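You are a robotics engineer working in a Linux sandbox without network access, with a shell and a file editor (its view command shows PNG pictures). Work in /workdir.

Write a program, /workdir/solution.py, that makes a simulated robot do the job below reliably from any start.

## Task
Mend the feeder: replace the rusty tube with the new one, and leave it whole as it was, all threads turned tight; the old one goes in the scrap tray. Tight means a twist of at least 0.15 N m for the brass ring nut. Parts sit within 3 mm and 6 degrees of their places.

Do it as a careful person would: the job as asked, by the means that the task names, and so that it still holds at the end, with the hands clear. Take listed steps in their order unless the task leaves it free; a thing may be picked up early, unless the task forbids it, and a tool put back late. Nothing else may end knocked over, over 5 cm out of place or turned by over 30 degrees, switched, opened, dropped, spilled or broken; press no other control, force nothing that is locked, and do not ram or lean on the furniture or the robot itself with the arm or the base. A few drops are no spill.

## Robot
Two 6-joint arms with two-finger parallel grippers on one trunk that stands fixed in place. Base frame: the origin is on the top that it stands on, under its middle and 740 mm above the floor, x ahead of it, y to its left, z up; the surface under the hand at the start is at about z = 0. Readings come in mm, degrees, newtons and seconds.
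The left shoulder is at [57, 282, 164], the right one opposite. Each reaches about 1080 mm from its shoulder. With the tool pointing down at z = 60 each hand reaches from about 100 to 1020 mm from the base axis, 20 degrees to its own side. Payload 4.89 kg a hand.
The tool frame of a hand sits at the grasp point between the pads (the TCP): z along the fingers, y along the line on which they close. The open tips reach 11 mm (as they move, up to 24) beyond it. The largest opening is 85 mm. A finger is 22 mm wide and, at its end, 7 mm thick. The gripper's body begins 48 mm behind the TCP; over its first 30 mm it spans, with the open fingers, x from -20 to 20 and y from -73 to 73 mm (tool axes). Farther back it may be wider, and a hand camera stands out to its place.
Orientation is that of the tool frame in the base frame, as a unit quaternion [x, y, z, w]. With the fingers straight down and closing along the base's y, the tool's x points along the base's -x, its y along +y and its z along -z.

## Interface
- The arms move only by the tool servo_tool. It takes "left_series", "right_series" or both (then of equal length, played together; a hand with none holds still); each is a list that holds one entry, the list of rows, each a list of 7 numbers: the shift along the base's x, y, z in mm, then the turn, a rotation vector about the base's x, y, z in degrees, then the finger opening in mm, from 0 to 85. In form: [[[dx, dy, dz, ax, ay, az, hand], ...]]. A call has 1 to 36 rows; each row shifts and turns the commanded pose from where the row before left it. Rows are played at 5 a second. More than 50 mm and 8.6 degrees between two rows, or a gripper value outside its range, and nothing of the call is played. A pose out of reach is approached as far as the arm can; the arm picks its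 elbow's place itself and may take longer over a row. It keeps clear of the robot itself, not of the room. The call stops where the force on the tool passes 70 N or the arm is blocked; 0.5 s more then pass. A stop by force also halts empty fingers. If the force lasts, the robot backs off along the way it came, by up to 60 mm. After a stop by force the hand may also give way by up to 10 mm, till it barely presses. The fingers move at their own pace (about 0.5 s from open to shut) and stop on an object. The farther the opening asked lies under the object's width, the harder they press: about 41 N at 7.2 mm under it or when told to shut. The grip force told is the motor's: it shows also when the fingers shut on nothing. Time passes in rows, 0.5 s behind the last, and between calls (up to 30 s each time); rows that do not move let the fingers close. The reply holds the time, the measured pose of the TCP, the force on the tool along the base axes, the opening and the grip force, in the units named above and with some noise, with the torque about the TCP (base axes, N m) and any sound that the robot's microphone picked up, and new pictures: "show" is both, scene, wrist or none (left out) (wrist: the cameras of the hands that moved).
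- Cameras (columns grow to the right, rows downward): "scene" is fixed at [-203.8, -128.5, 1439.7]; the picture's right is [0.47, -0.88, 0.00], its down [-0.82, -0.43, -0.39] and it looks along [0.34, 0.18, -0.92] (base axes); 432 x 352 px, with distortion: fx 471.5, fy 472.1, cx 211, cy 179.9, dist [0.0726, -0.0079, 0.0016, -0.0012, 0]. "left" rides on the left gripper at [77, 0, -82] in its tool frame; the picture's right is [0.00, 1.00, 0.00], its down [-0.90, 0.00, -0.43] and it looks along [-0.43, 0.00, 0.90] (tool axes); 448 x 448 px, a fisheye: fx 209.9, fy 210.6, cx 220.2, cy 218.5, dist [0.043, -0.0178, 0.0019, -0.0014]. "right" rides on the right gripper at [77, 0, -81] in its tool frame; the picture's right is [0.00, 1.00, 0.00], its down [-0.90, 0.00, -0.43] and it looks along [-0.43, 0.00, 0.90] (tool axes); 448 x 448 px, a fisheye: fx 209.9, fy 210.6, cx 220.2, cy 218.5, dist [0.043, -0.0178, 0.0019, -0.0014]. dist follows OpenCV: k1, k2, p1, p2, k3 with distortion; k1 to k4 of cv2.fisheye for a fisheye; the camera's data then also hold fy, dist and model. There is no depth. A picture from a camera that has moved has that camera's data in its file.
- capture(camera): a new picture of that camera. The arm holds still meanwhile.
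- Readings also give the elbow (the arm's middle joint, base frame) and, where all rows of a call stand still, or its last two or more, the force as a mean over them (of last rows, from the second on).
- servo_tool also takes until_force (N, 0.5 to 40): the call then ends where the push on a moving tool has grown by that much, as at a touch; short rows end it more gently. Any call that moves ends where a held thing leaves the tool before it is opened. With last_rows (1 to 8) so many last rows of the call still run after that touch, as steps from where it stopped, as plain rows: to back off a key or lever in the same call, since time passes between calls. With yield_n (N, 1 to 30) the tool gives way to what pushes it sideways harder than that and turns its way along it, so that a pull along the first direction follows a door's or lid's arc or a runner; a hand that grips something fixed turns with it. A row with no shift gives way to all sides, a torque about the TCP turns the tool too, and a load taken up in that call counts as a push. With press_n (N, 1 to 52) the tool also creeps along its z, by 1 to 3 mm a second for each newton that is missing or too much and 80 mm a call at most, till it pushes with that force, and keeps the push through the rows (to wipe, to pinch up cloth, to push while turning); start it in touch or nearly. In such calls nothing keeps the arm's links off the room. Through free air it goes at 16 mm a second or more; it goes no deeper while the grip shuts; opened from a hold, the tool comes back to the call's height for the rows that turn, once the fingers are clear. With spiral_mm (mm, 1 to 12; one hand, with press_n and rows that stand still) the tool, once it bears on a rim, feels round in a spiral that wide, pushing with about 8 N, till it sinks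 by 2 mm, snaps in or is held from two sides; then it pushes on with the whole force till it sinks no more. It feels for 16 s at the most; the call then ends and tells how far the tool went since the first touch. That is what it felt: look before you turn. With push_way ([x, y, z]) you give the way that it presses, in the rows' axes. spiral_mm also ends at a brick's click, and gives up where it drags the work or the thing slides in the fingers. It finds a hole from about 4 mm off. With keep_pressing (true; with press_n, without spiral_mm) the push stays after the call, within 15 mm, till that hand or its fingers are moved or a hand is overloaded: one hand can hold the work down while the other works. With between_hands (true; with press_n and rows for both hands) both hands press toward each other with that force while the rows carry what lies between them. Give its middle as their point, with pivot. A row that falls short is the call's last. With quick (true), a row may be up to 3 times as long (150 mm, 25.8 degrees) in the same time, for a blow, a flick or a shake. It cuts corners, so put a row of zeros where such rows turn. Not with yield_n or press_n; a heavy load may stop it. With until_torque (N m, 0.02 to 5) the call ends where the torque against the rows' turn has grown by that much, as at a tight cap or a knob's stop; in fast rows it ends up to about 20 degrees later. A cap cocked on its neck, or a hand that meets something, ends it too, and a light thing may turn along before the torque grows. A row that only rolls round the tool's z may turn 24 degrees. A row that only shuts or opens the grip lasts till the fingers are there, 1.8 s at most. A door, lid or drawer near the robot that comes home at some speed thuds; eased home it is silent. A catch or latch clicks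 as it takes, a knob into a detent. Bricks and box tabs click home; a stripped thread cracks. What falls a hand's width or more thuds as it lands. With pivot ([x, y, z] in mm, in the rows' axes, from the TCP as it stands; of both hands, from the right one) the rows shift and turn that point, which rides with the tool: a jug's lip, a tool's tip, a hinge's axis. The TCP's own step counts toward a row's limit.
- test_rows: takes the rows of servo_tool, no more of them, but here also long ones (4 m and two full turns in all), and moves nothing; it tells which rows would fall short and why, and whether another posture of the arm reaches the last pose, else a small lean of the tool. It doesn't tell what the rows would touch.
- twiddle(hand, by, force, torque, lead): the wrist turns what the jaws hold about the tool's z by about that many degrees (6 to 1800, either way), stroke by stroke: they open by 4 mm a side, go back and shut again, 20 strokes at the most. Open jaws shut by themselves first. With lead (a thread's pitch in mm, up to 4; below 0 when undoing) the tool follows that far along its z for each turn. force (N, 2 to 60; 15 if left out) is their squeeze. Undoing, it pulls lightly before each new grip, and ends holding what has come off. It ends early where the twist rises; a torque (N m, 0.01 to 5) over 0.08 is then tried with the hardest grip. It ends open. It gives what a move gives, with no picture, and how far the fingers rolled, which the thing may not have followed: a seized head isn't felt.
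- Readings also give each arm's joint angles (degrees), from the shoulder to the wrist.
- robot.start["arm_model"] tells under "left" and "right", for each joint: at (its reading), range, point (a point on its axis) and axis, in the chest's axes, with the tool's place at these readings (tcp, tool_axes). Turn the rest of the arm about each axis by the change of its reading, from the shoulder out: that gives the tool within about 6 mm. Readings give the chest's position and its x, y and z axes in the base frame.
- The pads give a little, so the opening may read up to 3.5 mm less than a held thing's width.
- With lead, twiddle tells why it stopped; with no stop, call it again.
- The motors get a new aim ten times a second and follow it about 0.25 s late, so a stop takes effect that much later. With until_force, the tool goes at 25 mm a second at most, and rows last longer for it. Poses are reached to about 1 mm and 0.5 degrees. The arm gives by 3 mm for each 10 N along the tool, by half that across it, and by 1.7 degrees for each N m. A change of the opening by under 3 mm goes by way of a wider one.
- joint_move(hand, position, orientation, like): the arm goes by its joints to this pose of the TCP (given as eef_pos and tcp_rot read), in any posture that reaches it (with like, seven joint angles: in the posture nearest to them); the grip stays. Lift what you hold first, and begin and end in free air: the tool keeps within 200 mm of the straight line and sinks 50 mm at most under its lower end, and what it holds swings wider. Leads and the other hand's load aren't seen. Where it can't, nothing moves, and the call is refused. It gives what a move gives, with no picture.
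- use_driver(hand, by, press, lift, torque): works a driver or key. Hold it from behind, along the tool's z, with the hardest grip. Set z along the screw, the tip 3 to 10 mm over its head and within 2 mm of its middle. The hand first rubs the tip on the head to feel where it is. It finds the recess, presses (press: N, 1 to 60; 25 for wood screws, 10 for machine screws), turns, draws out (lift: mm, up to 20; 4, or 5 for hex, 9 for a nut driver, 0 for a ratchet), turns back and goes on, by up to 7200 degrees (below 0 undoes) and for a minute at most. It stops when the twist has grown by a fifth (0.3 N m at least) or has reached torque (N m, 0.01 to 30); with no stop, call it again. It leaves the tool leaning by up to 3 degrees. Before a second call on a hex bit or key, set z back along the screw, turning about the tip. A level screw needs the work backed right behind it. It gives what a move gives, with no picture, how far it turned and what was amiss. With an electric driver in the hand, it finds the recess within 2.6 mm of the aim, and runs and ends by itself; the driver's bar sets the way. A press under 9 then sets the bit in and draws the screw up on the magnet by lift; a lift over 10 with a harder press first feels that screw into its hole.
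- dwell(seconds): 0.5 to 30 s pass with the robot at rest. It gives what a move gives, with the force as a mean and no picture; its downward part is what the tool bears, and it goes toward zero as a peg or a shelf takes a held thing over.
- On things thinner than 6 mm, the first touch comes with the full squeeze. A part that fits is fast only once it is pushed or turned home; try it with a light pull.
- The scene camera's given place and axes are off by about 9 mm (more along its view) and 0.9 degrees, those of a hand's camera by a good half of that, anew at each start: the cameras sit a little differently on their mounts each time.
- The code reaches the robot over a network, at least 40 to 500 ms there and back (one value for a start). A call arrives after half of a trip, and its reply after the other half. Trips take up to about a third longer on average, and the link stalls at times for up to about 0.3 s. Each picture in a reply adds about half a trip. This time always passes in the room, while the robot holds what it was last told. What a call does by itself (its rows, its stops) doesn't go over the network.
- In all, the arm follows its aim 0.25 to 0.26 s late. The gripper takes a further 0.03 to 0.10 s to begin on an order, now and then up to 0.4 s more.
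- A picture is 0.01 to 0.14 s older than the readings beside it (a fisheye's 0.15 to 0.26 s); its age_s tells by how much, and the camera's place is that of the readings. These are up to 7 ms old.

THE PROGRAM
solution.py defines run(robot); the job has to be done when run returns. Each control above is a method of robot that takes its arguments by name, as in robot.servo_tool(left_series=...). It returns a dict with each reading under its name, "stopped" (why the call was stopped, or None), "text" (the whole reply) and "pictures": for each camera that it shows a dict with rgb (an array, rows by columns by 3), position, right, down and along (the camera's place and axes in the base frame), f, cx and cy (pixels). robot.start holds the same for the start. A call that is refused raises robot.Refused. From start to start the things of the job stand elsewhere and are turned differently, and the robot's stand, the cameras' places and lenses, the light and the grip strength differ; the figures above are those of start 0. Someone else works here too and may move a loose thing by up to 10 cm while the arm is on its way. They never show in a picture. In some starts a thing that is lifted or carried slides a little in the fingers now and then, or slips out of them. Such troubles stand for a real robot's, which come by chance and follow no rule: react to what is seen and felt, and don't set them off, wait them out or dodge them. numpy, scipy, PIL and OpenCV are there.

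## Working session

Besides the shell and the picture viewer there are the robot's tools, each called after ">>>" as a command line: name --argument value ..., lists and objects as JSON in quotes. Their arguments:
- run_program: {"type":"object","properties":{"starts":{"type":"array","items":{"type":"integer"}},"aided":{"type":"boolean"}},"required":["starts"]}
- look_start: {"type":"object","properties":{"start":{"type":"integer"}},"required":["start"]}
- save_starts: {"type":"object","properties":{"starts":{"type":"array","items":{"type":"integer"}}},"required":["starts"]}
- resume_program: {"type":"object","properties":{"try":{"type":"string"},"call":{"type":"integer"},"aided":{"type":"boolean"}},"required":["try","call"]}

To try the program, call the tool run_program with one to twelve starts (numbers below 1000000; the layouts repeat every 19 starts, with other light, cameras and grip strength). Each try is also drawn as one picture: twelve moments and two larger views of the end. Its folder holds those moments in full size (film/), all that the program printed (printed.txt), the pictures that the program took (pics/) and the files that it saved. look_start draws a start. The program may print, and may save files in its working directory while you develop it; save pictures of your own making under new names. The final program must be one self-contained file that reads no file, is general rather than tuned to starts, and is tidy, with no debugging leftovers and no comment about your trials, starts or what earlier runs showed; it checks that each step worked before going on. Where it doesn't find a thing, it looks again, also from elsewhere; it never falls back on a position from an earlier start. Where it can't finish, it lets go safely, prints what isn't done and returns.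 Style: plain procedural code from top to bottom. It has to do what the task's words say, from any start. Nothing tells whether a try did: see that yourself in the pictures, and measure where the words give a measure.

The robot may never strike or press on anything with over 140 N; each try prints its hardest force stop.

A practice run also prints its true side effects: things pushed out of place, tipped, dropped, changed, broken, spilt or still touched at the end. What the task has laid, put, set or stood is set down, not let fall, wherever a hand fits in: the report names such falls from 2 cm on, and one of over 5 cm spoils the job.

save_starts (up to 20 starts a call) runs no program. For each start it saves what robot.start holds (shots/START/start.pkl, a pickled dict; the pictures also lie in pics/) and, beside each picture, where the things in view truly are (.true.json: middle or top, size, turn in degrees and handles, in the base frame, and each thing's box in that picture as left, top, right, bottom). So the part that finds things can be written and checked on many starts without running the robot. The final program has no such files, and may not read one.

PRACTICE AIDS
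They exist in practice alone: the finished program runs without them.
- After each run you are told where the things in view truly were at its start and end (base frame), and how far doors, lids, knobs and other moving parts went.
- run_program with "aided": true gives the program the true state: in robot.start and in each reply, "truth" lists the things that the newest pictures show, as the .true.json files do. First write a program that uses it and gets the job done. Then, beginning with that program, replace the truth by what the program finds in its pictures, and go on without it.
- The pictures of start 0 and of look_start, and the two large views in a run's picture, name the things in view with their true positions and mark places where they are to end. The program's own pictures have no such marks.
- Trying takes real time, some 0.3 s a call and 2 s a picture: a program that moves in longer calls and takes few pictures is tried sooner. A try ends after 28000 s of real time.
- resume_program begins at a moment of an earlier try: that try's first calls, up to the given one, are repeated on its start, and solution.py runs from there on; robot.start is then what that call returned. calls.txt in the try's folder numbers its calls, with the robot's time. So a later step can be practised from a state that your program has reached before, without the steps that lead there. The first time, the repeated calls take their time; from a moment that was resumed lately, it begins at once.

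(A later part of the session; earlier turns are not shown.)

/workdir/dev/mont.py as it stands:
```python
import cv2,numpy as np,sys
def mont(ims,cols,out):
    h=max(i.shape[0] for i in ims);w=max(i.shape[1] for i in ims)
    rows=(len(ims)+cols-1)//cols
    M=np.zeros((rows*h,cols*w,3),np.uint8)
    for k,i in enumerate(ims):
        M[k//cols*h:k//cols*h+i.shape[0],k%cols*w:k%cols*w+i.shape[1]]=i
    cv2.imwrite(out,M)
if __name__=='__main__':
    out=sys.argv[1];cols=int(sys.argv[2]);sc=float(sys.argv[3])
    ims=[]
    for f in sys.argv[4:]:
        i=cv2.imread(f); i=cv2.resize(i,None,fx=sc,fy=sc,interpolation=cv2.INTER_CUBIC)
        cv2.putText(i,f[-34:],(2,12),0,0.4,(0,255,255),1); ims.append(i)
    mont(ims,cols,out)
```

```bash
cd /workdir/dev; wc -l sol.py; sed -n 1,420p sol.py
```

```text
1022 sol.py
"""Mend the feeder: take it apart, swap the rusty tube for the new one and build it up again.

The left hand does the work and finds everything with its own camera.
The right hand only helps to stand up a part that has tumbled.
Lengths are in mm, angles in degrees, places in the base frame.
"""
from collections import namedtuple
from contextlib import suppress

import cv2
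import numpy as np
from scipy.optimize import least_squares
from scipy.spatial.transform import Rotation


class Slipped(Exception):
    """The held part has left the fingers."""


class Stuck(Exception):
    """A step cannot be finished."""


# ---------------------------------------------------------------- the things of the job

def turn(axes, degrees):
    return Rotation.from_euler(axes, degrees, degrees=True)


def circle(radius, z, n=32):
    t = np.linspace(0, 2 * np.pi, n, endpoint=False)
    return np.stack([radius * np.cos(t), radius * np.sin(t), np.full(n, float(z))], -1)


def lathe(*profile):
    return np.vstack([circle(radius, z) for radius, z in profile])


def band(*loops):
    """The convex pieces of a closed band that runs along these loops of points."""
    return [np.vstack([loop[[i - 1, i]] for loop in loops]) for i in range(len(loops[0]))]


UP = np.array([0.0, 0.0, 1.0])
LEFT = np.array([0.0, 1.0, 0.0])
BOARD = 12.0        # top of the board
ROD_TIP = 193.5     # top of the feeder's rod
CLEAR = 260.0       # the empty hand passes over everything at this height
LOW = 68.0          # a carried part passes over the small things at this height
YAW = 90            # usual bearing of the hand's camera side
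TIGHT = 0.35        # twist in N m at which the nut is well tight
ATTEMPTS = 5

STANDING = [turn('z', 0)]
HEADED = [turn('z', heading) for heading in range(0, 180, 30)]
LYING = [heading * turn('y', -90) for heading in HEADED]
FLAT = [turn('z', heading) * turn('y', 101) * turn('z', 90) for heading in range(0, 360, 30)]
OVERTURNED = [turn('y', 180)]
RING = band(*[turn('x', 90).apply(circle(13.5 + r, z, 16)) + 28 * UP for r, z, _ in circle(3, 0, 8)])
TUBE = band(circle(28, 0, 16), circle(28, 114, 16))
BOX = [np.array([[x, y, 30] for x in (-75, 75) for y in (-60, 60)] + [[0, 0, 0]], float)]

# Convex pieces about the middle of the underside, colour, least contrast, and the ways to rest:
# as it should, and after a fall.
Look = namedtuple('Look', 'pieces colour contrast stances tumbled')
LOOKS = {
    'nut': Look([lathe((8.5, 0), (8.5, 14))] + RING, 'brass', 0.35, HEADED, FLAT),
    'cap': Look([lathe((14, 0), (14, 10), (12, 12))], 'red', 0.35, STANDING, LYING),
    'roof': Look([lathe((60, 0), (60, 2), (13, 25)), lathe((13, 25), (13, 34))], 'green', 0.45, STANDING, OVERTURNED),
    'collar': Look([lathe((26, 0), (26, 7)), lathe((29, 7), (29, 19))], 'smooth', 0.4, STANDING, LYING + OVERTURNED),
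    'new tube': Look(TUBE, 'mesh', 0.3, STANDING, LYING),
    'old tube': Look(TUBE, 'rust', 0.25, STANDING, LYING),
    'tray': Look(BOX, 'grey', 0.55, HEADED, []),
    'hole': Look([circle(3.6, 0)], 'dark', 0.3, STANDING, []),
    'rod tip': Look([circle(2.6, 0)], 'white', 0.4, STANDING, []),
}

# Height of the underside on the feeder; the tool's height over the underside and the width held
# in an upright grip; how far up a tumbled part is taken, and its width there; the room it needs.
Part = namedtuple('Part', 'seat grip width waist girth room')
PARTS = {
    'nut': Part(184, 40, 6, 28, 33, 32),
    'cap': Part(172, 25, 26.5, 6, 26.5, 32),
    'roof': Part(138, 50, 25, 5, 25, 78),
    'collar': Part(131, 26, 58, 13, 58, 46),
    'new tube': Part(24, 125, 56, 57, 56, 110),
    'old tube': Part(24, 124, 55, 57, 55, 110),
}

# Places on the board, from the feeder's axis.
LANE = 160
LEAFLET = np.array([270, 196])
SPOTS = [(250, -95), (250, -30), (370, 0), (250, 50), (340, -100), (170, -190), (290, -190), (170, 120), (160, 250), (160, 400)]

VIEWPOINTS = [(330, 100, 400), (330, -180, 400), (450, 0, 400), (330, 280, 400), (190, -80, 400), (360, 480, 400)]
WAITING = np.array([550, -500, 550])
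HEADINGS = [YAW + swing for swing in (0, -40, 40, -80, 80, 130, 180)]

Sight = namedtuple('Sight', 'contrast place attitude')
EMPTY_HAND = dict(opening=85, held=None, width=0, depth=0)
S = {}


def points(name):
    return np.vstack(LOOKS[name].pieces)


def middle(name, sight):
    return sight.place + sight.attitude.apply(points(name).mean(0))


def body(name, sight):
    return sight.place + sight.attitude.apply(points(name))


def upright(sight):
    return sight.attitude.apply(UP)[2] > 0.9


def bearing(vector):
    return np.degrees(np.arctan2(vector[1], vector[0]))


def heading_along(vector):
    """The bearing of a vector, counted within the wrist's range."""
    return (bearing(vector) + 45) % 360 - 45


def heading_of(sight):
    """The one of the two bearings along a thing's length that is nearer to the usual one."""
    return YAW + (bearing(sight.attitude.apply([1, 0, 0])) - YAW + 90) % 180 - 90


def apart(a, b):
    return np.hypot(a[0] - b[0], a[1] - b[1])


def in_tray(xy, margin=0):
    tray = S['seen'].get('tray')
    return tray is not None and np.all(np.abs(tray.attitude.inv().apply([*xy[:2], 0] - tray.place)[:2]) < np.array([72, 57]) + margin)


def ground(name, xy):
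    """Height of what a loose part rests on: the feeder's roof or foot, the tray's floor, the board, or the table."""
    dx, dy = xy[:2] - S['axis']
    if name in ('nut', 'cap') and np.hypot(dx, dy) < 60:
        return PARTS['roof'].seat + 2 + (60 - np.hypot(dx, dy)) / 2
    if max(abs(dx), abs(dy)) < 60:
        return BOARD + 18
    return BOARD + 4 if in_tray(xy) else BOARD if dx > -74 and dy > -260 else 0.0


# ---------------------------------------------------------------- moving

def use(hand):
    """Go on with this hand. The other one stays as it is."""
    S[S['hand']] = {key: S[key] for key in EMPTY_HAND}
    S.update(S.get(hand, EMPTY_HAND), hand=hand)


def reading(name):
    return S['now'][S['hand'] + '_' + name]


def tcp():
    return np.array(reading('eef_pos'), float)


def tool():
    return Rotation.from_quat(reading('tcp_rot'))


def yaw():
    """Bearing of the camera side, counted on through the wrist's whole range."""
    joints = reading('joint angles')
    about = 180 + (joints[6] - joints[0]) * (1 if S['hand'] == 'left' else -1)
    side = tool().apply([1, 0, 0]) + np.cross(UP, tool().apply([0, 1, 0]))
    return about + (bearing(side) - about + 180) % 360 - 180


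def pointing(heading, lean=0, bank=0):
    """Fingers down with the camera on the side of this heading; the wrist leans to that side and banks across it."""
    return turn('z', heading) * turn('y', lean) * turn('x', 180 - bank)


def play(steps, **options):
    """Play steps of shift and turn. Tell whether one of the options' stops ended them."""
    steps = np.diff(np.round(np.cumsum(steps, 0), 1), axis=0, prepend=0)
    rows = [step + [S['opening']] for step in np.round(steps, 1).tolist()]
    for first in range(0, len(rows), 36):
        S['now'] = S['robot'].servo_tool(**{S['hand'] + '_series': [rows[first:first + 36]]}, **options)
        if S['held'] and reading('finger_gap') < S['width'] / 2:
            S['unsettled'].add(S['held'])
            release()
            raise Slipped()
        if S['now']['stopped']:
            return True
    return False


def shift(vector=(0, 0, 0), roll=0, rows=1, **options):
    return play(np.tile([*vector, 0, 0, roll], (rows, 1)) / rows, **options)


def fingers(opening):
    S['opening'] = opening
    shift()


def open_for(width):
    fingers(min(max(width + 24, 46), 85))


def release():
    S['held'] = None
    open_for(S['width'])


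def weight():
    """The load that hangs on the hand, as a mean over a short rest."""
    shift(rows=7)
    return -reading('contact_force')[2]


def twist():
    shift(rows=4)
    return reading('wrist_torque')[2]


def go(goal, heading=None, lean=0, bank=0):
    """Move in a straight line through free air and make sure that the hand has arrived."""
    for _ in range(3):
        heading = yaw() if heading is None else heading
        way, roll = goal - tcp(), heading - yaw()
        tilt = (turn('z', -roll) * pointing(heading, lean, bank) * tool().inv()).as_rotvec(degrees=True)
        n = int(max(np.linalg.norm(way) / (20 if S['held'] else 35), (abs(roll) + np.linalg.norm(tilt)) / 8)) + 1
        path = [turn('z', roll * i / n) * Rotation.from_rotvec(tilt * i / n, degrees=True) for i in range(n + 1)]
        if play([[*way / n, *(b * a.inv()).as_rotvec(degrees=True)] for a, b in zip(path, path[1:])]):
            shift(rows=3)
        if np.linalg.norm(goal - tcp()) < 6 and abs(heading - yaw()) < 6:
            return
    raise Stuck('the hand cannot get to %s' % np.round(goal))


def rise(z):
    way = z - tcp()[2]
    if way > 1 and shift(way * UP, rows=int(way / (15 if S['held'] else 30)) + 1):
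        shift(rows=3)


def carry(xy, heading):
    """Carry the held part along a lane in front of the feeder, low except where something tall stands."""
    lane = S['axis'][0] + LANE
    corners = [tcp()[:2], (lane, tcp()[1]), (lane, xy[1]), xy[:2]]
    tall = [S['axis']] + [middle(name, sight) for name, sight in S['seen'].items() if 'tube' in name]
    reach = 90 if S['depth'] > 100 else LANE - 15
    for start, end in zip(corners, corners[1:]):
        if apart(start, end) > 5:
            crowded = any(apart(place, thing) < reach for place in np.linspace(start, end, 20) for thing in tall)
            z = (ROD_TIP + 15 if crowded else LOW) + S['depth']
            rise(z)
            if tcp()[2] > z + 30:
                go(np.array([*start, z]))
            go(np.array([*end, z]), heading)


def travel(xy, z, heading):
    """Go up, across and down again."""
    if apart(xy, tcp()) > 15 or abs(heading - yaw()) > 15:
        if S['held']:
            carry(xy, heading)
        else:
            rise(max(z, CLEAR))
            go(np.array([*xy[:2], max(z, CLEAR)]), heading)
    go(np.array([*xy[:2], z]), heading)


def settle(xy):
    """Work off the joints' slack until the tool is over this place."""
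    for _ in range(6):
        if apart(xy, tcp()) < 0.5:
            return
        shift([*0.8 * (xy[:2] - tcp()[:2]), 0])


def lower(z, force=3, step=3):
    """Go straight down to this height. Tell whether a touch came first."""
    way = tcp()[2] - z
    return way > 0 and shift(-way * UP, rows=int(way / step) + 1, until_force=force)


def outline(xy, heading):
    """The hand seen from above: its fingers, its sides, its back and its camera."""
    return xy[:2] + turn('z', heading).apply([[0, 40, 0], [0, -40, 0], [0, 73, 0], [0, -73, 0], [-50, 0, 0], [100, 0, 0]])[:, :2]


def off_leaflet(places):
    """How far all these places keep off the ground that the leaflet leans over."""
    return (S['axis'] + LEAFLET - places[:, :2]).max(1).min(initial=np.inf)


def clearance(xy, heading):
    """How far the hand keeps off the feeder, the leaflet and the other parts, up to what is enough."""
    hand = outline(xy, heading)
    gaps = [15, np.hypot(*(hand - S['axis']).T).min() - 60, off_leaflet(hand)]
    for name, sight in S['seen'].items():
        centre, shape = middle(name, sight), body(name, sight)
        radius = np.hypot(*(shape - centre)[:, :2].T).max()
        if name in PARTS and apart(centre, xy) > 0.6 * radius + 12:
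            near = hand if shape[:, 2].max() > 80 else hand[:2]
            gaps.append(np.hypot(*(near - centre[:2]).T).min() - radius - 10)
    return min(gaps)


def reachable(xy, z, headings=HEADINGS):
    """The first of the clearest headings with which the arm can come down at this place, or None."""
    start = np.array([*tcp()[:2], max(tcp()[2], CLEAR)])
    for heading in sorted(headings, key=lambda heading: -clearance(xy, heading)):
        moves = [[*(start - tcp()), 0, 0, 0], [*([*xy[:2], CLEAR] - start), 0, 0, heading - yaw()], [0, 0, z - CLEAR, 0, 0, 0]]
        rows = [np.round(move, 1).tolist() + [S['opening']] for move in moves]
        if off_leaflet(outline(xy, heading)) > 0:
            if 'fall short' not in S['robot'].test_rows(**{S['hand'] + '_series': [rows]})['text']:
                return heading
    return None


def heading_for(xy, z, headings=HEADINGS):
    heading = reachable(xy, z, headings)
    if heading is None:
        raise Stuck('the arm does not reach %s' % np.round(xy[:2]))
    return heading


# ---------------------------------------------------------------- seeing

def ramp(value, low, high):
    return np.clip((value - low) / (high - low), 0, 1).astype(np.float32)


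def colours(rgb):
    """Maps of the parts' colours, taken against the wood so that the light's cast drops out."""
    light = np.log(cv2.GaussianBlur(rgb.astype(np.float32), (0, 0), 0.6) + 6)
    ratios = light[..., :2] - light[..., 1:]
    if 'wood' not in S:
        centre = np.s_[60:260, 150:300]
        S['wood'] = np.median(ratios[centre][rgb[centre].max(-1) < 250], axis=0)
    red, yellow = np.moveaxis(ratios - S['wood'], -1, 0)
    lit = ramp(light.max(-1), np.log(22), np.log(32))
    green = ramp(-red, 0.25, 0.5) * lit
    grey = ramp(-red - yellow, 0.08, 0.3) * (1 - green) * lit
    grain = cv2.medianBlur(np.abs(cv2.Laplacian(light.mean(-1), cv2.CV_32F)), 5)
    rough = ramp(cv2.dilate(grain, np.ones((3, 3))), 0.03, 0.07)
    crimson = ramp(red - yellow, 0.4, 0.9) * lit
    wires = ramp(cv2.morphologyEx(red, cv2.MORPH_TOPHAT, np.ones((11, 11))), 0.06, 0.16) * ramp(red, -0.1, 0) * lit
    return {
        'green': green,
        'grey': grey,
        'mesh': grey * rough,
        'smooth': grey * (1 - cv2.morphologyEx(rough, cv2.MORPH_OPEN, np.ones((17, 17)))),
        'red': crimson,
        'rust': cv2.morphologyEx(wires, cv2.MORPH_CLOSE, np.ones((9, 9))) * (1 - cv2.dilate(cv2.erode(crimson, np.ones((5, 5))), np.ones((11, 11)))),
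        'brass': ramp(yellow, 0.15, 0.55) * ramp(red, -0.15, 0) * lit,
        'dark': -light.max(-1),
        'white': light.min(-1),
    }


def look():
    """A picture from the resting hand, with the camera's place taken from the tool's."""
    shift()
    view = dict(S['robot'].capture(camera='left')['pictures']['left'])
    view['axes'] = np.array([view['right'], view['down'], view['along']], float)
    S.setdefault('lever', view['axes'] @ (view['position'] - tcp()))
    view['position'] = tcp() + S['lever'] @ view['axes']
    view.update(colours(view['rgb']))
    return view


def camera(view, mount=None):
    mount = S['mount'] if mount is None else mount
    return view['position'] + mount[:3] @ view['axes'], Rotation.from_rotvec(mount[3:], degrees=True).as_matrix() @ view['axes']


def project(view, places, mount=None):
    origin, axes = camera(view, mount)
    p = (places - origin) @ axes.T
    r = np.hypot(p[..., 0], p[..., 1]) + 1e-9
    angle = np.arctan2(r, p[..., 2])
    scale = angle * np.polyval([*view['dist'][3::-1], 1], angle ** 2) / r
    return p[..., :2] * scale[..., None] * [view['f'], view['fy']] + [view['cx'], view['cy']]


def on_level(view, pixel, z):
    origin, axes = camera(view)
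    q = (pixel - [view['cx'], view['cy']]) / [view['f'], view['fy']]
    r = angle = np.hypot(*q) + 1e-9
    for _ in range(6):
        angle = r / np.polyval([*view['dist'][3::-1], 1], angle ** 2)
    ray = np.array([*(q / r * np.sin(angle)), np.cos(angle)]) @ axes
    return origin + ray * (z - origin[2]) / min(ray[2], -0.05)


def in_view(view, place):
    offset = project(view, place) - [view['cx'], view['cy']]
    return np.hypot(*offset) < 0.9 * view['f'] and offset[1] < 0.4 * view['f']


def sample(image, pixels):
    pixels = pixels.astype(np.float32)
    return cv2.remap(image, pixels[..., 0], pixels[..., 1], cv2.INTER_LINEAR)


def peak(values):
    """Where a table is highest, between its cells, counted from its middle."""
    index = np.array(np.unravel_index(values.argmax(), values.shape))
    place = index - (np.array(values.shape) - 1) / 2
    for k, step in enumerate(np.eye(values.ndim, dtype=int)):
        if 0 < index[k] < values.shape[k] - 1:
            a, b, c = (values[tuple(index + i * step)] for i in (-1, 0, 1))
            place[k] += 0.5 * (a - c) / (a - 2 * b + c - 1e-9)
```

```bash
cd /workdir/dev; sed -n 420,760p sol.py
```

```text
            place[k] += 0.5 * (a - c) / (a - 2 * b + c - 1e-9)
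    return place


def match(view, name, place, attitude, reach):
    """Slide a thing's outline over its colour, up to reach from this place, to where it stands out most."""
    pieces = [project(view, piece @ attitude.as_matrix().T + place) for piece in LOOKS[name].pieces]
    corner = np.floor(np.vstack(pieces).min(0)).astype(int) - 8
    size = np.ceil(np.vstack(pieces).max(0)).astype(int) + 9 - corner
    fine = np.zeros(size[::-1] * 3, np.uint8)
    for piece in pieces:
        cv2.fillConvexPoly(fine, cv2.convexHull(np.round((piece - corner) * 24 + 8).astype(np.int32)), 255, shift=3)
    inside = cv2.resize(fine, tuple(size), interpolation=cv2.INTER_AREA).astype(np.float32) / 255
    around = cv2.GaussianBlur(inside, (0, 0), 3) * (1 - inside)
    centre = place + attitude.apply(points(name).mean(0))
    span = int(reach * view['f'] / np.linalg.norm(centre - view['position'])) + 2
    crop = np.float32([[1, 0, span - corner[0]], [0, 1, span - corner[1]]])
    patch = cv2.warpAffine(view[LOOKS[name].colour], crop, tuple(size + 2 * span))
    contrast = cv2.matchTemplate(patch, inside / inside.sum() - around / around.sum(), cv2.TM_CCORR)
    moved = on_level(view, project(view, centre) + peak(contrast)[::-1], centre[2]) - centre
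    return Sight(float(contrast.max()), place + moved, attitude)


def best(sights):
    return max(sights, key=lambda sight: sight.contrast, default=Sight(0, None, None))


def resting(name, xy, attitude, level=None):
    """The place of a thing that rests in this attitude with its middle over xy."""
    body = attitude.apply(points(name))
    level = ground(name, xy) if level is None else level
    return np.array([*(xy[:2] - body.mean(0)[:2]), level - body[:, 2].min()])


def turned_over(name, sight):
    attitude = sight.attitude * OVERTURNED[0]
    return Sight(sight.contrast, resting(name, middle(name, sight), attitude), attitude)


def refine(view, name, xy, attitude, level=None, reach=15):
    """Fit the place, and the heading where it shows, of a thing that rests about there."""
    headed = LOOKS[name].stances is HEADED or abs(attitude.apply(UP)[2]) < 0.9
    for span, swing in ((reach, 15), (4, 7), (2, 3), (1, 1.5)):
        tried = [turn('z', angle) * attitude for angle in ((0, -swing, swing) if headed else (0,))]
        sight = best(match(view, name, resting(name, xy, one, level), one, span) for one in tried)
        xy, attitude = middle(name, sight), sight.attitude
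    return sight


def plain(name, sight):
    return sight.contrast > LOOKS[name].contrast


def possible(view, name, sight):
    """Leave out the robot, the leaflet and the things that look like this one."""
    centre = middle(name, sight)
    if centre[0] < 0 or abs(centre[1]) > 600 or apart(centre, (0, 0)) < 80:
        return False
    if 'axis' not in S:
        return centre[0] < 450
    offset, ray = centre[:2] - S['axis'], np.linspace(view['position'], centre, 40)
    under_leaflet = ray[:, 2] < 80 + 1.4 * (ray[:, 0] - S['axis'][0] - LEAFLET[0])
    if offset[0] > 450 or off_leaflet(ray[under_leaflet]) < 10:
        return False
    if name in ('new tube', 'collar') and in_tray(centre, 25) or name == 'old tube' and np.abs(offset).max() < 82:
        return False
    return True


def stances(name):
    return LOOKS[name].stances + (LOOKS[name].tumbled if name in S['unsettled'] else [])


def scan(view, name, centre, radius, level=None):
    """The best sight of a thing within this radius of a place."""
    steps = np.arange(-(radius // 60), radius // 60 + 1) * 60
    anchors = [np.add(centre[:2], (dx, dy)) for dx in steps for dy in steps if np.hypot(dx, dy) <= radius]
    anchors = [xy for xy in anchors if in_view(view, np.array([*xy, level or BOARD]))]
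    found = []
    for stance in stances(name):
        sights = [match(view, name, resting(name, xy, stance, level), stance, 35) for xy in anchors]
        sights = sorted((s for s in sights if possible(view, name, s)), key=lambda s: -s.contrast)
        found += [refine(view, name, middle(name, s), stance, level) for s in sights[:2]]
    return best(found)


def survey(name, level=None):
    """Look for a thing all over the table, from one place after the other."""
    for viewpoint in VIEWPOINTS:
        travel(viewpoint, viewpoint[2], YAW)
        sight = scan(look(), name, (340, viewpoint[1]), 360, level)
        if plain(name, sight):
            yield sight


def find(name):
    """Bring the hand over a loose thing and give a fresh sight of it."""
    def guesses():
        if name in S['seen']:
            yield S['seen'][name]
        yield from survey(name)

    for guess in guesses():
        for headings in (HEADINGS, HEADINGS[:1], HEADINGS):
            xy = middle(name, guess)
            heading = reachable(xy, CLEAR, headings)
            if heading is not None:
                travel(xy, CLEAR, heading)
                sight = scan(look(), name, xy, 130)
                if plain(name, sight):
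                    guess = S['seen'][name] = sight
                    if apart(xy, middle(name, sight)) < 30:
                        return sight
    raise Stuck('the %s is nowhere to be found within reach' % name)


def look_closely(name, sight):
    """Fit a part anew from just above it. From here a small one also shows better how it rests."""
    view = look()
    attitudes = stances(name) if name in ('nut', 'cap', 'collar') else [sight.attitude]
    close = best(refine(view, name, middle(name, sight), attitude, None, 25) for attitude in attitudes)
    if name == 'cap' and name in S['unsettled'] and upright(close):
        # Its top is chamfered at the edge, its underside at the hole.
        edge, mouth = np.median(sample(view['white'], project(view, close.place + [circle(12.6, 11), circle(4.4, 12)])), axis=1)
        close = turned_over(name, close) if edge > mouth + 0.1 else close
    return close if plain(name, close) else sight


def rim_edges(view, axis):
    """Points of the roof's rim, the pixels where the picture shows them, and the outline's normals."""
    rim = circle(60, PARTS['roof'].seat + 2, 90)
    pixels = project(view, rim + [*axis, 0])
    normals = (np.roll(pixels, -1, 0) - np.roll(pixels, 1, 0))[:, ::-1] * [1, -1]
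    normals *= np.sign(np.sum(normals * (pixels - pixels.mean(0)))) / np.linalg.norm(normals, axis=1, keepdims=True)
    across = pixels[:, None] + np.arange(-9, 9.1, 0.5)[:, None] * normals[:, None]
    rgb = cv2.GaussianBlur(view['rgb'].astype(np.float32), (0, 0), 0.8)
    fall = -np.gradient(sample(rgb[..., 1] * np.exp(S['wood'][0]) - rgb[..., 0], across), axis=1)
    found = pixels + 0.5 * np.array([peak(row) for row in fall]) * normals
    green, hidden = sample(view['green'], across), sample(view['red'] + view['brass'], across)
    good = (green[:, :3].mean(1) > 0.7) & (green[:, -3:].mean(1) < 0.2) & (hidden.max(1) < 0.5)
    return rim[good], found[good], normals[good]


def calibrate(views, axis):
    """Fit the camera's seat on the hand and the feeder's axis to the roof's rim. Tell whether they fit."""
    def misfit(x):
        errors = [np.sum((project(view, rim + [*x[6:8], 0], x[:6]) - found) * normals, 1) + x[8]
                  for view, (rim, found, normals) in zip(views, edges)]
        return np.concatenate(errors + [x[:3] / 8, x[3:6], x[8:] * 2])

    guess = np.array([*S['mount'], *axis, 0.0])
    for _ in range(3):
        edges = [rim_edges(view, guess[6:8]) for view in views]
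        fit = least_squares(misfit, guess, loss='soft_l1', f_scale=0.4)
        guess = fit.x
        S['mount'] = guess[:6]
    if min(len(rim) for rim, _, _ in edges) < 35 or np.median(np.abs(fit.fun)) > 0.5:
        S['mount'] = np.zeros(6)
        return False
    S['axis'] = guess[6:8]
    return True


def on_feeder(name):
    """Look down on the feeder, take its axis anew from the rod's tip, and give the sight of this part on it, or None."""
    for heading in (YAW, YAW - 25, YAW + 25):
        travel(S['axis'], CLEAR if name == 'nut' else 230, heading)
        view = S['bench'] = look()
        tip = refine(view, 'rod tip', S['axis'], STANDING[0], ROD_TIP, 3)
        if name != 'nut' and plain('rod tip', tip):
            S['axis'] = tip.place[:2]
        sight = best(refine(view, name, S['axis'], stance, PARTS[name].seat, 4) for stance in LOOKS[name].stances)
        if plain(name, sight) and apart(sight.place, S['axis']) < 15:
            return sight
    return None


def offset_in_hand(name):
    """Where the held part's axis is, from the tool and in the tool's axes."""
    place, attitude = tcp() - S['depth'] * UP, turn('z', yaw())
    view = look()
    if name in ('cap', 'roof', 'collar'):
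        sight = refine(view, 'hole', place, attitude, place[2] + points(name)[:, 2].max(), 6)
    else:
        sight = match(view, name, match(view, name, place, attitude, 6).place, attitude, 1)
    return tool().inv().apply([*(sight.place - place)[:2], 0])


# ---------------------------------------------------------------- handling

def close_on(name, width, underside):
    """Shut the fingers and tell whether they hold something of this width."""
    S['width'] = width
    fingers(0)
    if abs(reading('finger_gap') - width) > 4.5:
        release()
        return False
    S.update(held=name, depth=tcp()[2] - underside)
    S['seen'].pop(name, None)
    return True


def grip_on(name, sight):
    """The tool's place for taking a part as it rests, the width there, and the headings that suit."""
    part, top = PARTS[name], sight.attitude.apply(UP)
    if upright(sight):
        headings = [heading_of(sight), heading_of(sight) + 180] if name == 'nut' else HEADINGS
        return sight.place + part.grip * UP, part.width, headings
    headings = HEADINGS if top[2] < -0.9 else [heading_along(-top), heading_along(top)]
    waists = [sight.place + (part.waist + along) * top for along in ((0, -28, 28) if 'tube' in name else (0,))]
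    waist = max(waists, key=lambda waist: max(clearance(waist, heading) for heading in headings))
    tips = max(waist[2] - 13, body(name, sight)[:, 2].min() + 2)
    return np.array([*waist[:2], tips + 24 - (part.girth / 2 - 6) ** 2 / 105]), part.girth, headings


def hover(name, sight):
    """Bring the open hand just over a loose part, turned so that it fits between its neighbours."""
    goal, width, headings = grip_on(name, sight)
    heading = heading_for(goal, goal[2], headings)
    open_for(width)
    if apart(goal, tcp()) > 20 or abs(heading - yaw()) > 20:
        travel(goal, CLEAR, heading)
    go(np.array([*goal[:2], tcp()[2]]), heading)
    lower(goal[2] + 50, 4, 5)


def grasp(name, sight):
    """Come down round a part from right above it and take hold."""
    goal, width, _ = grip_on(name, sight)
    open_for(width)
    lower(goal[2] + 30, 4, 5)
    settle(goal)
    if name == 'roof' and not upright(sight):
        fingers(width + 9)
    lower(goal[2], 4, 3)
    if tcp()[2] < goal[2] + 4.5:
        settle(goal)
        if close_on(name, width, body(name, sight)[:, 2].min()):
            return True
    rise(goal[2] + 50)
    return False


def put_down(xy, headings=HEADINGS):
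    """Carry the held part to this place, set it down by touch and let go."""
    name = S['held']
    z = ground(name, xy) + S['depth']
    travel(xy, z + 35, heading_for(xy, z - 5, headings))
    lower(z + 8, 3, 5)
    if tcp()[2] > z + 20:
        return False
    lower(z - 15, 2.5, 2)
    release()
    S['seen'][name] = Sight(1, np.array([*xy[:2], ground(name, xy)]), STANDING[0])
    rise(z + 45)
    return True


def free_spots(name):
    """Places beside the feeder with room for this part and the hand, first those that showed bare board."""
    view, room = S['bench'], PARTS[name].room
    things = sum(view[colour] for colour in ('green', 'red', 'brass', 'grey'))
    area = np.stack([circle(radius, BOARD) for radius in np.linspace(3, min(room, 70), 8)])
    for spot in sorted(S['axis'] + SPOTS, key=lambda spot: max(sample(things, project(view, area + [*spot, 0])).mean(), 0.08)):
        crowded = any(apart(spot, middle(other, sight)) < room + PARTS[other].room
                      for other, sight in S['seen'].items() if other in PARTS)
        if not crowded and not in_tray(spot, room - 10) and reachable(spot, BOARD + 20) is not None:
            yield spot


def put_aside():
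    name = S['held']
    if not any(put_down(spot) for spot in free_spots(name)):
        raise Stuck('there is no free place for the %s' % name)


def let_go():
    """Set down what the hand still holds: on a free place if it can be, or else right below."""
    with suppress(Slipped, Stuck):
        if S['held'] and apart(tcp(), S['axis']) > 15:
            put_aside()
    with suppress(Slipped):
        if S['held']:
            lower(S['depth'] - 10)
            release()


def park_right_hand():
    """Hold the right hand up high, out of the left one's way, and go on with the left."""
    use('right')
    let_go()
    rise(CLEAR)
    go(WAITING, 180)
    go(np.array([350, -150, 950]), 180, 90)
    use('left')


def take_over(name, underside):
    """With the level right hand, take hold of the top of the part that the left one holds out to it."""
    grip = PARTS[name].grip - (15 if 'tube' in name else 0)
    goal = underside - grip * LEFT
    use('right')
    open_for(PARTS[name].width)
    go(WAITING, 180)
    go(goal - 100 * LEFT, 180, bank=90)
    go(goal - 35 * LEFT, 180, bank=90)
    for _ in range(3):
        shift(0.8 * (goal - 35 * LEFT - tcp()))
    shift(goal - tcp(), rows=12, until_force=5)
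    taken = close_on(name, PARTS[name].width, tcp()[2] - grip)
    if not taken:
        go(goal - 100 * LEFT, 180, bank=90)
    use('left')
    return taken


def stand_up(name, sight):
    """Pass the held, tumbled part to the right hand, which sets it down upright."""
    if 'tube' in name and (tcp() - middle(name, sight)) @ sight.attitude.apply(UP) > 10:
        sight = turned_over(name, sight)
    part, top = PARTS[name], tool().inv().apply(sight.attitude.apply(UP))
    waist = tool().inv().apply(sight.place + sight.attitude.apply(part.waist * UP) - tcp()) * [1, 0, 1]
    side = -1 if top[0] > 0.5 else 1
    heading, lean = 180 - 90 * side, side * np.degrees(np.arctan2(top[2], -side * top[0]))
    meeting = np.array([S['axis'][0] + LANE, -130, 340])
    travel(meeting, meeting[2], heading)
    go(meeting, heading, lean)
    if take_over(name, tcp() + tool().apply(waist) + part.waist * LEFT):
        release()
        go(tcp() - 80 * tool().apply(UP), heading, lean)
        go(tcp(), heading)
        go(meeting + 500 * LEFT + 60 * UP, YAW)
        use('right')
        with suppress(Slipped):
            go(meeting, 180)
    park_right_hand()
    if S['held']:
        go(meeting, heading)
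        put_aside()
```

```bash
cd /workdir/dev; sed -n 760,1022p sol.py; cat dbg.py; cat ed.py
```

```text
def draw_out(name, sight):
    """With the wrist leaning outward, pinch a part that rests close by the feeder and set it down farther off."""
    centre = middle(name, sight)
    heading = heading_along(centre[:2] - S['axis'])
    back, outward = -pointing(heading, 30).apply(UP), turn('z', heading).apply([LANE + 10 - apart(centre, S['axis']), 0, 0])
    goal = np.array([*centre[:2], max(centre[2] - 12, ground(name, centre) + 7)])
    goal += 22 * back + (goal[2] - centre[2]) * np.array([*back[:2], 0]) / back[2]
    fingers(85 if PARTS[name].girth > 40 else 60)
    travel(goal + 150 * back, CLEAR, heading)
    go(goal + 150 * back, heading, 30)
    shift(goal - tcp(), rows=34, until_force=4)
    fingers(0)
    shift(35 * UP, rows=7, until_force=8)
    shift(outward, rows=25, until_force=8)
    lower(20, 3, 4)
    fingers(85)
    rise(CLEAR)
    go(tcp(), heading)
    S['seen'][name] = sight._replace(place=resting(name, centre + outward, sight.attitude))


def pick_up(name):
    """Find a loose part, wherever and however it rests by now, and take it from above."""
    missed = was_upright = False
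    for _ in range(2 * ATTEMPTS):
        sight = find(name)
        goal, _, headings = grip_on(name, sight)
        cramped = name in ('nut', 'cap') and max(clearance(goal, heading) for heading in headings) < 0
        if apart(middle(name, sight), S['axis']) < 140 and (missed or cramped):
            draw_out(name, sight)
            missed = False
            continue
        if missed and name == 'roof' and upright(sight) == was_upright:
            # A roof that rests askew looks much the same either way up.
            sight = turned_over(name, sight)
        hover(name, sight)
        if upright(sight) or 'tube' not in name:
            sight = S['seen'][name] = look_closely(name, sight)
            hover(name, sight)
        missed, was_upright = not grasp(name, sight), upright(sight)
        if missed:
            S['unsettled'].add(name)
        elif was_upright:
            return
        else:
            stand_up(name, sight)
    raise Stuck('the %s cannot be picked up' % name)


def threaded():
    """Pull on the held nut. While its thread holds, the whole feeder hangs on it."""
    for pulled in (4, 8):
        shift(4 * UP)
        if weight() > 2.2:
            shift(-pulled * UP)
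            return True
    return False


def regrip_nut(roll, lift):
    """Let go of the nut, roll the wrist back by half a turn and take it again."""
    release()
    shift(lift * UP, roll, 8)
    return close_on('nut', PARTS['nut'].width, tcp()[2] - S['depth'])


def unscrew():
    """Undo the held nut by half turns until it lifts off. Tell whether it does; if not, it has been let go."""
    for stroke in range(24):
        if not threaded():
            return True
        if stroke and not regrip_nut(-180, 0):
            return False
        if shift(0.5 * UP, 180, 8, until_torque=0.4 if stroke else 2):
            release()
            return False
    raise Stuck('the nut does not come off')


def lift_off(name, sight):
    """Take a part that shows on the feeder and lift it over the rod."""
    if apart(sight.place, S['axis']) < 4:
        sight = sight._replace(place=np.array([*S['axis'], sight.place[2]]))
    go(np.array([*sight.place[:2], tcp()[2]]), YAW + (heading_of(sight) - YAW + 135) % 180 - 135 if name == 'nut' else None)
    if not grasp(name, sight) or name == 'nut' and not unscrew():
        return False
    rise(ROD_TIP + 15 + S['depth'])
    return True


def fetch(name):
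    """Take a part from the feeder, or else from wherever it is. Tell whether the hand has it."""
    sight = None if name in S['seen'] else on_feeder(name)
    if sight:
        return lift_off(name, sight)
    pick_up(name)
    return True


def feel_for_rod(name, heading):
    """Bring the held part's hole over the rod and try around there until it goes on."""
    clear = ROD_TIP + S['depth']
    travel(S['axis'], clear + 20, YAW)
    aim = S['axis'] - pointing(heading).apply(offset_in_hand(name))[:2]
    touch, drop = (clear - 14, 4) if name == 'roof' else (clear, 1.2 if name == 'nut' else 4)
    go(np.array([*aim, clear + 20]), heading)
    lower(touch + 5, 3, 5)
    tries = sorted((aim + (dx, dy) for dx in np.arange(-4, 4.1, 0.25) for dy in np.arange(-4, 4.1, 0.25)), key=lambda xy: apart(xy, aim))
    for _ in range(12):
        settle(tries[0])
        lower(touch - 7, 3, 2)
        if tcp()[2] < touch - drop:
            return True
        tries = [xy for xy in tries if apart(xy, tcp()) > 1.2]
        shift(5 * UP, rows=2)
    return False


def drive_nut():
    """Turn the held nut in to the end of the wrist's stroke. Tell whether it has come tight."""
    for _ in range(12):
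        way = yaw() - YAW
        if way < 4:
            break
        if shift(-way / 300 * UP, -way, int(way / 12) + 1, until_torque=0.25):
            shift(roll=-10, rows=3)
        for _ in range(15):
            torque = twist()
            if torque > TIGHT:
                return True
            if torque < 0.13:
                break
            shift(roll=-5, rows=2)
    return False


# ---------------------------------------------------------------- the steps of the job
# Each step tells whether it is done; one that is not, or that loses its part, is begun again.

def find_feeder(name):
    """Find the feeder by its roof and look at it from all sides, which also shows how the camera sits."""
    for sight in survey(name, PARTS[name].seat):
        views = [look()]
        for z, heading in ((335, YAW - 90), (CLEAR, YAW + 180), (CLEAR, YAW)):
            travel(sight.place, z, heading)
            views.append(look())
        if calibrate(views, sight.place[:2]):
            for other, view in (('tray', views[1]), ('new tube', views[0])):
                sight = scan(view, other, view['position'], 360)
                S['seen'][other] = sight if plain(other, sight) else find(other)
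            return True
    return False


def take_off(name):
    """Take a part off the feeder and put it aside. One that has fallen is looked for when it is needed."""
    sight = on_feeder(name)
    if not sight:
        return name in S['unsettled']
    if not lift_off(name, sight):
        return False
    put_aside()
    return True


def scrapped(name):
    return all(in_tray(point, 3) for point in body(name, find(name)))


def scrap(name):
    """Set the old tube down in the tray."""
    find('new tube')
    tray = find('tray')
    if name in S['unsettled'] and not on_feeder(name) and scrapped(name):
        return True
    if not fetch(name):
        return False
    if not put_down(tray.place):
        put_aside()
    return scrapped(name)


def put_on(name):
    """Thread a part on the rod and let it down on its seat."""
    if not fetch(name):
        return False
    z = PARTS[name].seat + S['depth']
    if name == 'new tube':
        travel(S['axis'], z + 40, YAW)
        settle(S['axis'])
    if name == 'new tube' or feel_for_rod(name, YAW):
        lower(z + 8, 4, 5)
        lower(z - 8, 4, 2)
    if tcp()[2] < z + 9:
        release()
    else:
        rise(ROD_TIP + 15 + S['depth'])
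        put_aside()
    sight = on_feeder(name)
    return name not in S['seen'] and sight and apart(sight.place, S['axis']) < 3.5


def screw_on(name):
    """Start the nut on the rod, turn it home by half turns and tighten it."""
    if not fetch(name):
        return False
    if feel_for_rod(name, YAW + 180):
        for stroke in range(24):
            shift(-UP)
            if drive_nut():
                home = tcp()[2] - S['depth'] < PARTS[name].seat + 3.5
                release()
                return on_feeder(name) and home
            if stroke == 2 and not threaded():
                break
            if not regrip_nut(180, 1.1):
                return False
        else:
            raise Stuck('the nut does not get tight')
    rise(ROD_TIP + 15 + S['depth'])
    put_aside()
    return False


def see_through(step, name):
    for _ in range(ATTEMPTS):
        try:
            if step(name):
                return
        except Slipped:
            pass
    raise Stuck('it does not work out with the %s' % name)


def run(robot):
    steps = [
        ('find the feeder', find_feeder, 'roof'),
        ('unscrew the nut', take_off, 'nut'),
        ('take off the cap', take_off, 'cap'),
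        ('take off the roof', take_off, 'roof'),
        ('take off the collar', take_off, 'collar'),
        ('put the old tube in the tray', scrap, 'old tube'),
        ('put on the new tube', put_on, 'new tube'),
        ('put on the collar', put_on, 'collar'),
        ('put on the roof', put_on, 'roof'),
        ('put on the cap', put_on, 'cap'),
        ('screw on the nut', screw_on, 'nut'),
    ]
    S.clear()
    S.update(EMPTY_HAND, hand='left', robot=robot, now=robot.start, mount=np.zeros(6), seen={}, unsettled={'new tube'})
    try:
        park_right_hand()
        while steps:
            see_through(*steps[0][1:])
            steps.pop(0)
        print('The feeder is mended.')
    except (Stuck, robot.Refused) as reason:
        print('Stopped: %s. Not done: %s.' % (reason, ', '.join(step[0] for step in steps)))
    for hand in ('right', 'left'):
        use(hand)
        let_go()
    rise(400)


# ---- development log
import pickle as _pk
_LOG = open('log.txt', 'w')
def _f(v):
    if isinstance(v, Sight):
        return 'none' if v.place is None else '<%.2f %s h%.0f u%.1f>' % (v.contrast, _f(v.place), bearing(v.attitude.apply([1, 0, 1e-3]) if upright(v) else v.attitude.apply(UP)), v.attitude.apply(UP)[2])
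    if isinstance(v, (np.ndarray, list, tuple)): return '(' + ' '.join(_f(x) for x in v) + ')'
    if isinstance(v, (float, np.floating)): return '%g' % round(float(v), 2 if abs(v) < 3 else 1)
    if isinstance(v, dict): return 'view%d' % v.get('n', -1)
    if isinstance(v, Rotation): return 'R'
    return str(v)
def _log(*a):
    n = S['now']
    print('%4.0f c%d' % (n['time'], _N[1]), *a, '| p', _f(tcp()), 'y%.0f' % yaw(), 'F', _f(reading('contact_force')), 'T', _f(reading('wrist_torque')[2]), 'g', reading('finger_gap'), S['hand'][0], file=_LOG, flush=True)
_N = [0, 0]
def _wrap(name):
    f = globals()[name]
    def g(*a, **k):
        try: r = f(*a, **k)
        except Exception as e:
            _log(name, _f(a), 'RAISED', repr(e)); raise
        _log(name, _f(a), '->', _f(r)); return r
    globals()[name] = g
_look = look
def look():
    v = _look(); _N[0] += 1; v['n'] = _N[0]
    _pk.dump({'view': {k: v[k] for k in ('rgb', 'position', 'axes', 'f', 'fy', 'cx', 'cy', 'dist')}, 'tcp': tcp(), 'quat': S['now']['left_tcp_rot'], 'truth': _T[0],
              'S': {k: S.get(k) for k in ('mount', 'wood', 'axis', 'held', 'depth', 'unsettled')}, 'seen': {k: (s.contrast, s.place, s.attitude.as_quat()) for k, s in S['seen'].items()}}, open('v%03d.pkl' % _N[0], 'wb'))
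    return v
_T = [None]
class _Spy:
    def __init__(s, r): s.r = r; s.start = r.start; s.Refused = r.Refused
    def __getattr__(s, name):
        def call(**k):
            if name == 'servo_tool' and 'left_series' in k and '_drop' in globals(): k = _drop(k)
            out = getattr(s.r, name)(**k); _N[1] += 1
            if name == 'capture': _T[0] = out.get('truth')
            if name == 'test_rows' and 'fall short' in out['text']: _log('  test', out['text'][:150])
            if name == 'servo_tool':
                extra = [l for l in out['text'].split('\n') if not l.startswith(('left_', 'right_', 'time', 'chest', 'left joints', 'right joints', 'stop', 'truth', 'hardest'))]
                if extra or out['stopped'] and not any(x.startswith('until') for x in k) or out['stopped'] and 'grown' not in out['stopped'] and _N[1] < 0: _log('  !!', out['stopped'], extra); (extra != ['heard: thud'] or S['held']) and print('!!', out['time'], S['held'], str(out['stopped'])[15:60], str(extra)[:70])
            return out
        return call
for _n in 'scan look_closely on_feeder offset_in_hand close_on put_down lower weight twist calibrate grasp draw_out stand_up feel_for_rod find pick_up take_off scrap put_on screw_on heading_for'.split():
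    if _n in globals(): _wrap(_n)
_refine = refine
def refine(view, name, *a, **k):
    r = _refine(view, name, *a, **k)
    import sys
    if sys._getframe(1).f_code.co_name not in ('<genexpr>', '<listcomp>', 'scan'): _log('  refine', _f(view), name, _f(r))
    return r
_run = run
def run(robot):
    _run(_Spy(robot)); print('t', S['now']['time'])
s=open('sol.py').read()
def rep(a,b,n=1):
    global s
    assert s.count(a)==n,(a,s.count(a)); s=s.replace(a,b)
def between(a,b,new):
    global s
    i=s.index(a); j=s.index(b,i); s=s[:i]+new+s[j:]
def save(): open('sol.py','w').write(s)
```

```bash
cd /workdir/dev; cat t13.py; echo ------; cat t14.py; echo -----; cat off.py; cat lg.sh; cat mk.py; ls /workdir; ls /workdir/tries | tail -30
```

```text
from off import *
import sys
for d in sorted(glob.glob('../runs/014_*')+glob.glob('../runs/024_*')+glob.glob('../runs/023_start[35]')):
    v=W(d+'/v006.pkl')
    area=np.stack([circle(r,BOARD) for r in np.linspace(3,32,8)])
    out=[]
    for c in ('green','red','brass','grey'):
        out.append(c+' '+' '.join('%2.0f'%(100*sample(v[c],project(v,area+[*s,0])).mean()) for s in S['axis']+SPOTS[:6]))
    print(d[8:].ljust(13),' | '.join(out))
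------
from off import *
from mont import mont
import sys,collections
def cands(v):
    rgb=v['rgb']; light=np.log(cv2.GaussianBlur(rgb.astype(np.float32),(0,0),0.6)+6)
    red,yellow=np.moveaxis(light[...,:2]-light[...,1:]-S['wood'],-1,0)
    lit=ramp(light.max(-1),np.log(22),np.log(32)); crimson=v['red']
    nocap=1-cv2.dilate(cv2.erode(crimson,np.ones((5,5))),np.ones((11,11)))
    grain=cv2.medianBlur(np.abs(cv2.Laplacian(light.mean(-1),cv2.CV_32F)),5); rough=ramp(cv2.dilate(grain,np.ones((3,3))),0.03,0.07)
    rb=cv2.blur(red,(5,5))
    out={'old':v['rust']}
    out['rough*red']=rough*ramp(rb,0.0,0.12)*lit*nocap
    out['max']=np.maximum(out['old'],out['rough*red'])
    out['rough*red2']=rough*ramp(rb-0.5*cv2.blur(yellow,(5,5)),0.0,0.1)*lit*nocap
    return out
if __name__=='__main__':
  res=collections.defaultdict(list); files=[]
  for f in sorted(glob.glob('../runs/0[12]*/v*.pkl')):
    d=pickle.load(open(f,'rb'))
    t=[t for t in d.get('truth') or [] if t['name']=='rusty tube' and 'centre' in t]
    if not t or d['S']['held'] or d['S'].get('axis') is None or d['tcp'][2]<225 or 'seen' not in d: continue
    t=t[0]
    if apart(t['centre'],d['tcp'])>25: continue
    onf=apart(t['centre'],d['S']['axis'])<10
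    if onf and any(x['name'] in('black collar','feeder roof') and 'centre' in x and x['centre'][2]>100 for x in d['truth']): continue
    if onf and not any(x['name']=='black collar' for x in d['truth']): continue
    try: v=W(f)
    except Exception: continue
    S['unsettled']={'old tube'}; kind='feeder' if onf else 'lying' if 45<t['tilt']<135 else 'tray' if in_tray(np.array(t['centre'],float)) else 'standing'
    for k,m in cands(v).items():
        v['rust']=m
        s=refine(v,'old tube',S['axis'],STANDING[0],24,4) if onf else scan(v,'old tube',np.array(t['centre'],float),130)
        ok=s.place is not None and apart(middle('old tube',s),t['centre'])<10 and upright(s)==(kind!='lying')
        res[kind,k].append((s.contrast if ok else -s.contrast, apart(middle('old tube',s),t['centre'])))
  for k in sorted(res):
    a=np.array(res[k]); print(k,len(a),'wrong',(a[:,0]<0).sum(),'contrast',np.percentile(a[a[:,0]>0,0],[0,10,50]),'err',np.percentile(a[a[:,0]>0,1],[50,90,100]))
-----
import sol,pickle,glob,numpy as np,cv2
from sol import *
np.set_printoptions(precision=2,suppress=True,linewidth=200)
NAMES={'nut':'brass ring nut','cap':'red rain cap','roof':'feeder roof','collar':'black collar','new tube':'new tube','old tube':'rusty tube'}
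def W(f):
    D=pickle.load(open(f,'rb')); S.clear(); S.update({k:v for k,v in D['S'].items() if v is not None}); S['held']=D['S']['held']
    S.setdefault('unsettled',{'new tube'}); S['hand']='left'
    S['seen']={k:Sight(c,p,Rotation.from_quat(q)) for k,(c,p,q) in D['seen'].items()}
    S['now']={'left_eef_pos':D['tcp'],'left_tcp_rot':D['quat'],'left_joint angles':[0]*7}
    v=D['view']; v['truth']={t['name']:t for t in D['truth'] or [] if 'centre' in t}; v.update(colours(v['rgb'])); return v
# lg.sh run_start pattern-from [n]
awk -v p="$2" '$0~p{q=1} q' /workdir/runs/$1/log.txt | grep -v "  test\|rod tip\|heading_for\|weight\|lower\|find (\|on_feeder\|close_on\|  refine" | sed 's/ F (.*g / g/; s/the commanded pose is now the measured one//; s/ None) ->/) ->/' | cut -c1-${4:-165} | head -${3:-30}
# mk.py salt "{start: plan}" -> ../solution.py (stress build)
import sys,pickle
plan=eval(sys.argv[2]); w=[(list(pickle.load(open('../shots/%d/start.pkl'%k,'rb'))['left_eef_pos']),v) for k,v in plan.items()]
open('../solution.py','w').write(open('sol.py').read()+open('dbg.py').read()+'\n_SALT=%s; _WHICH=%r\n'%(sys.argv[1],[([float(x) for x in p],v) for p,v in w])+open('stress.py').read())
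print(list(plan))
dev
pics
runs
shots
solution.py
start0ls: cannot access '/workdir/tries': No such file or directory
```

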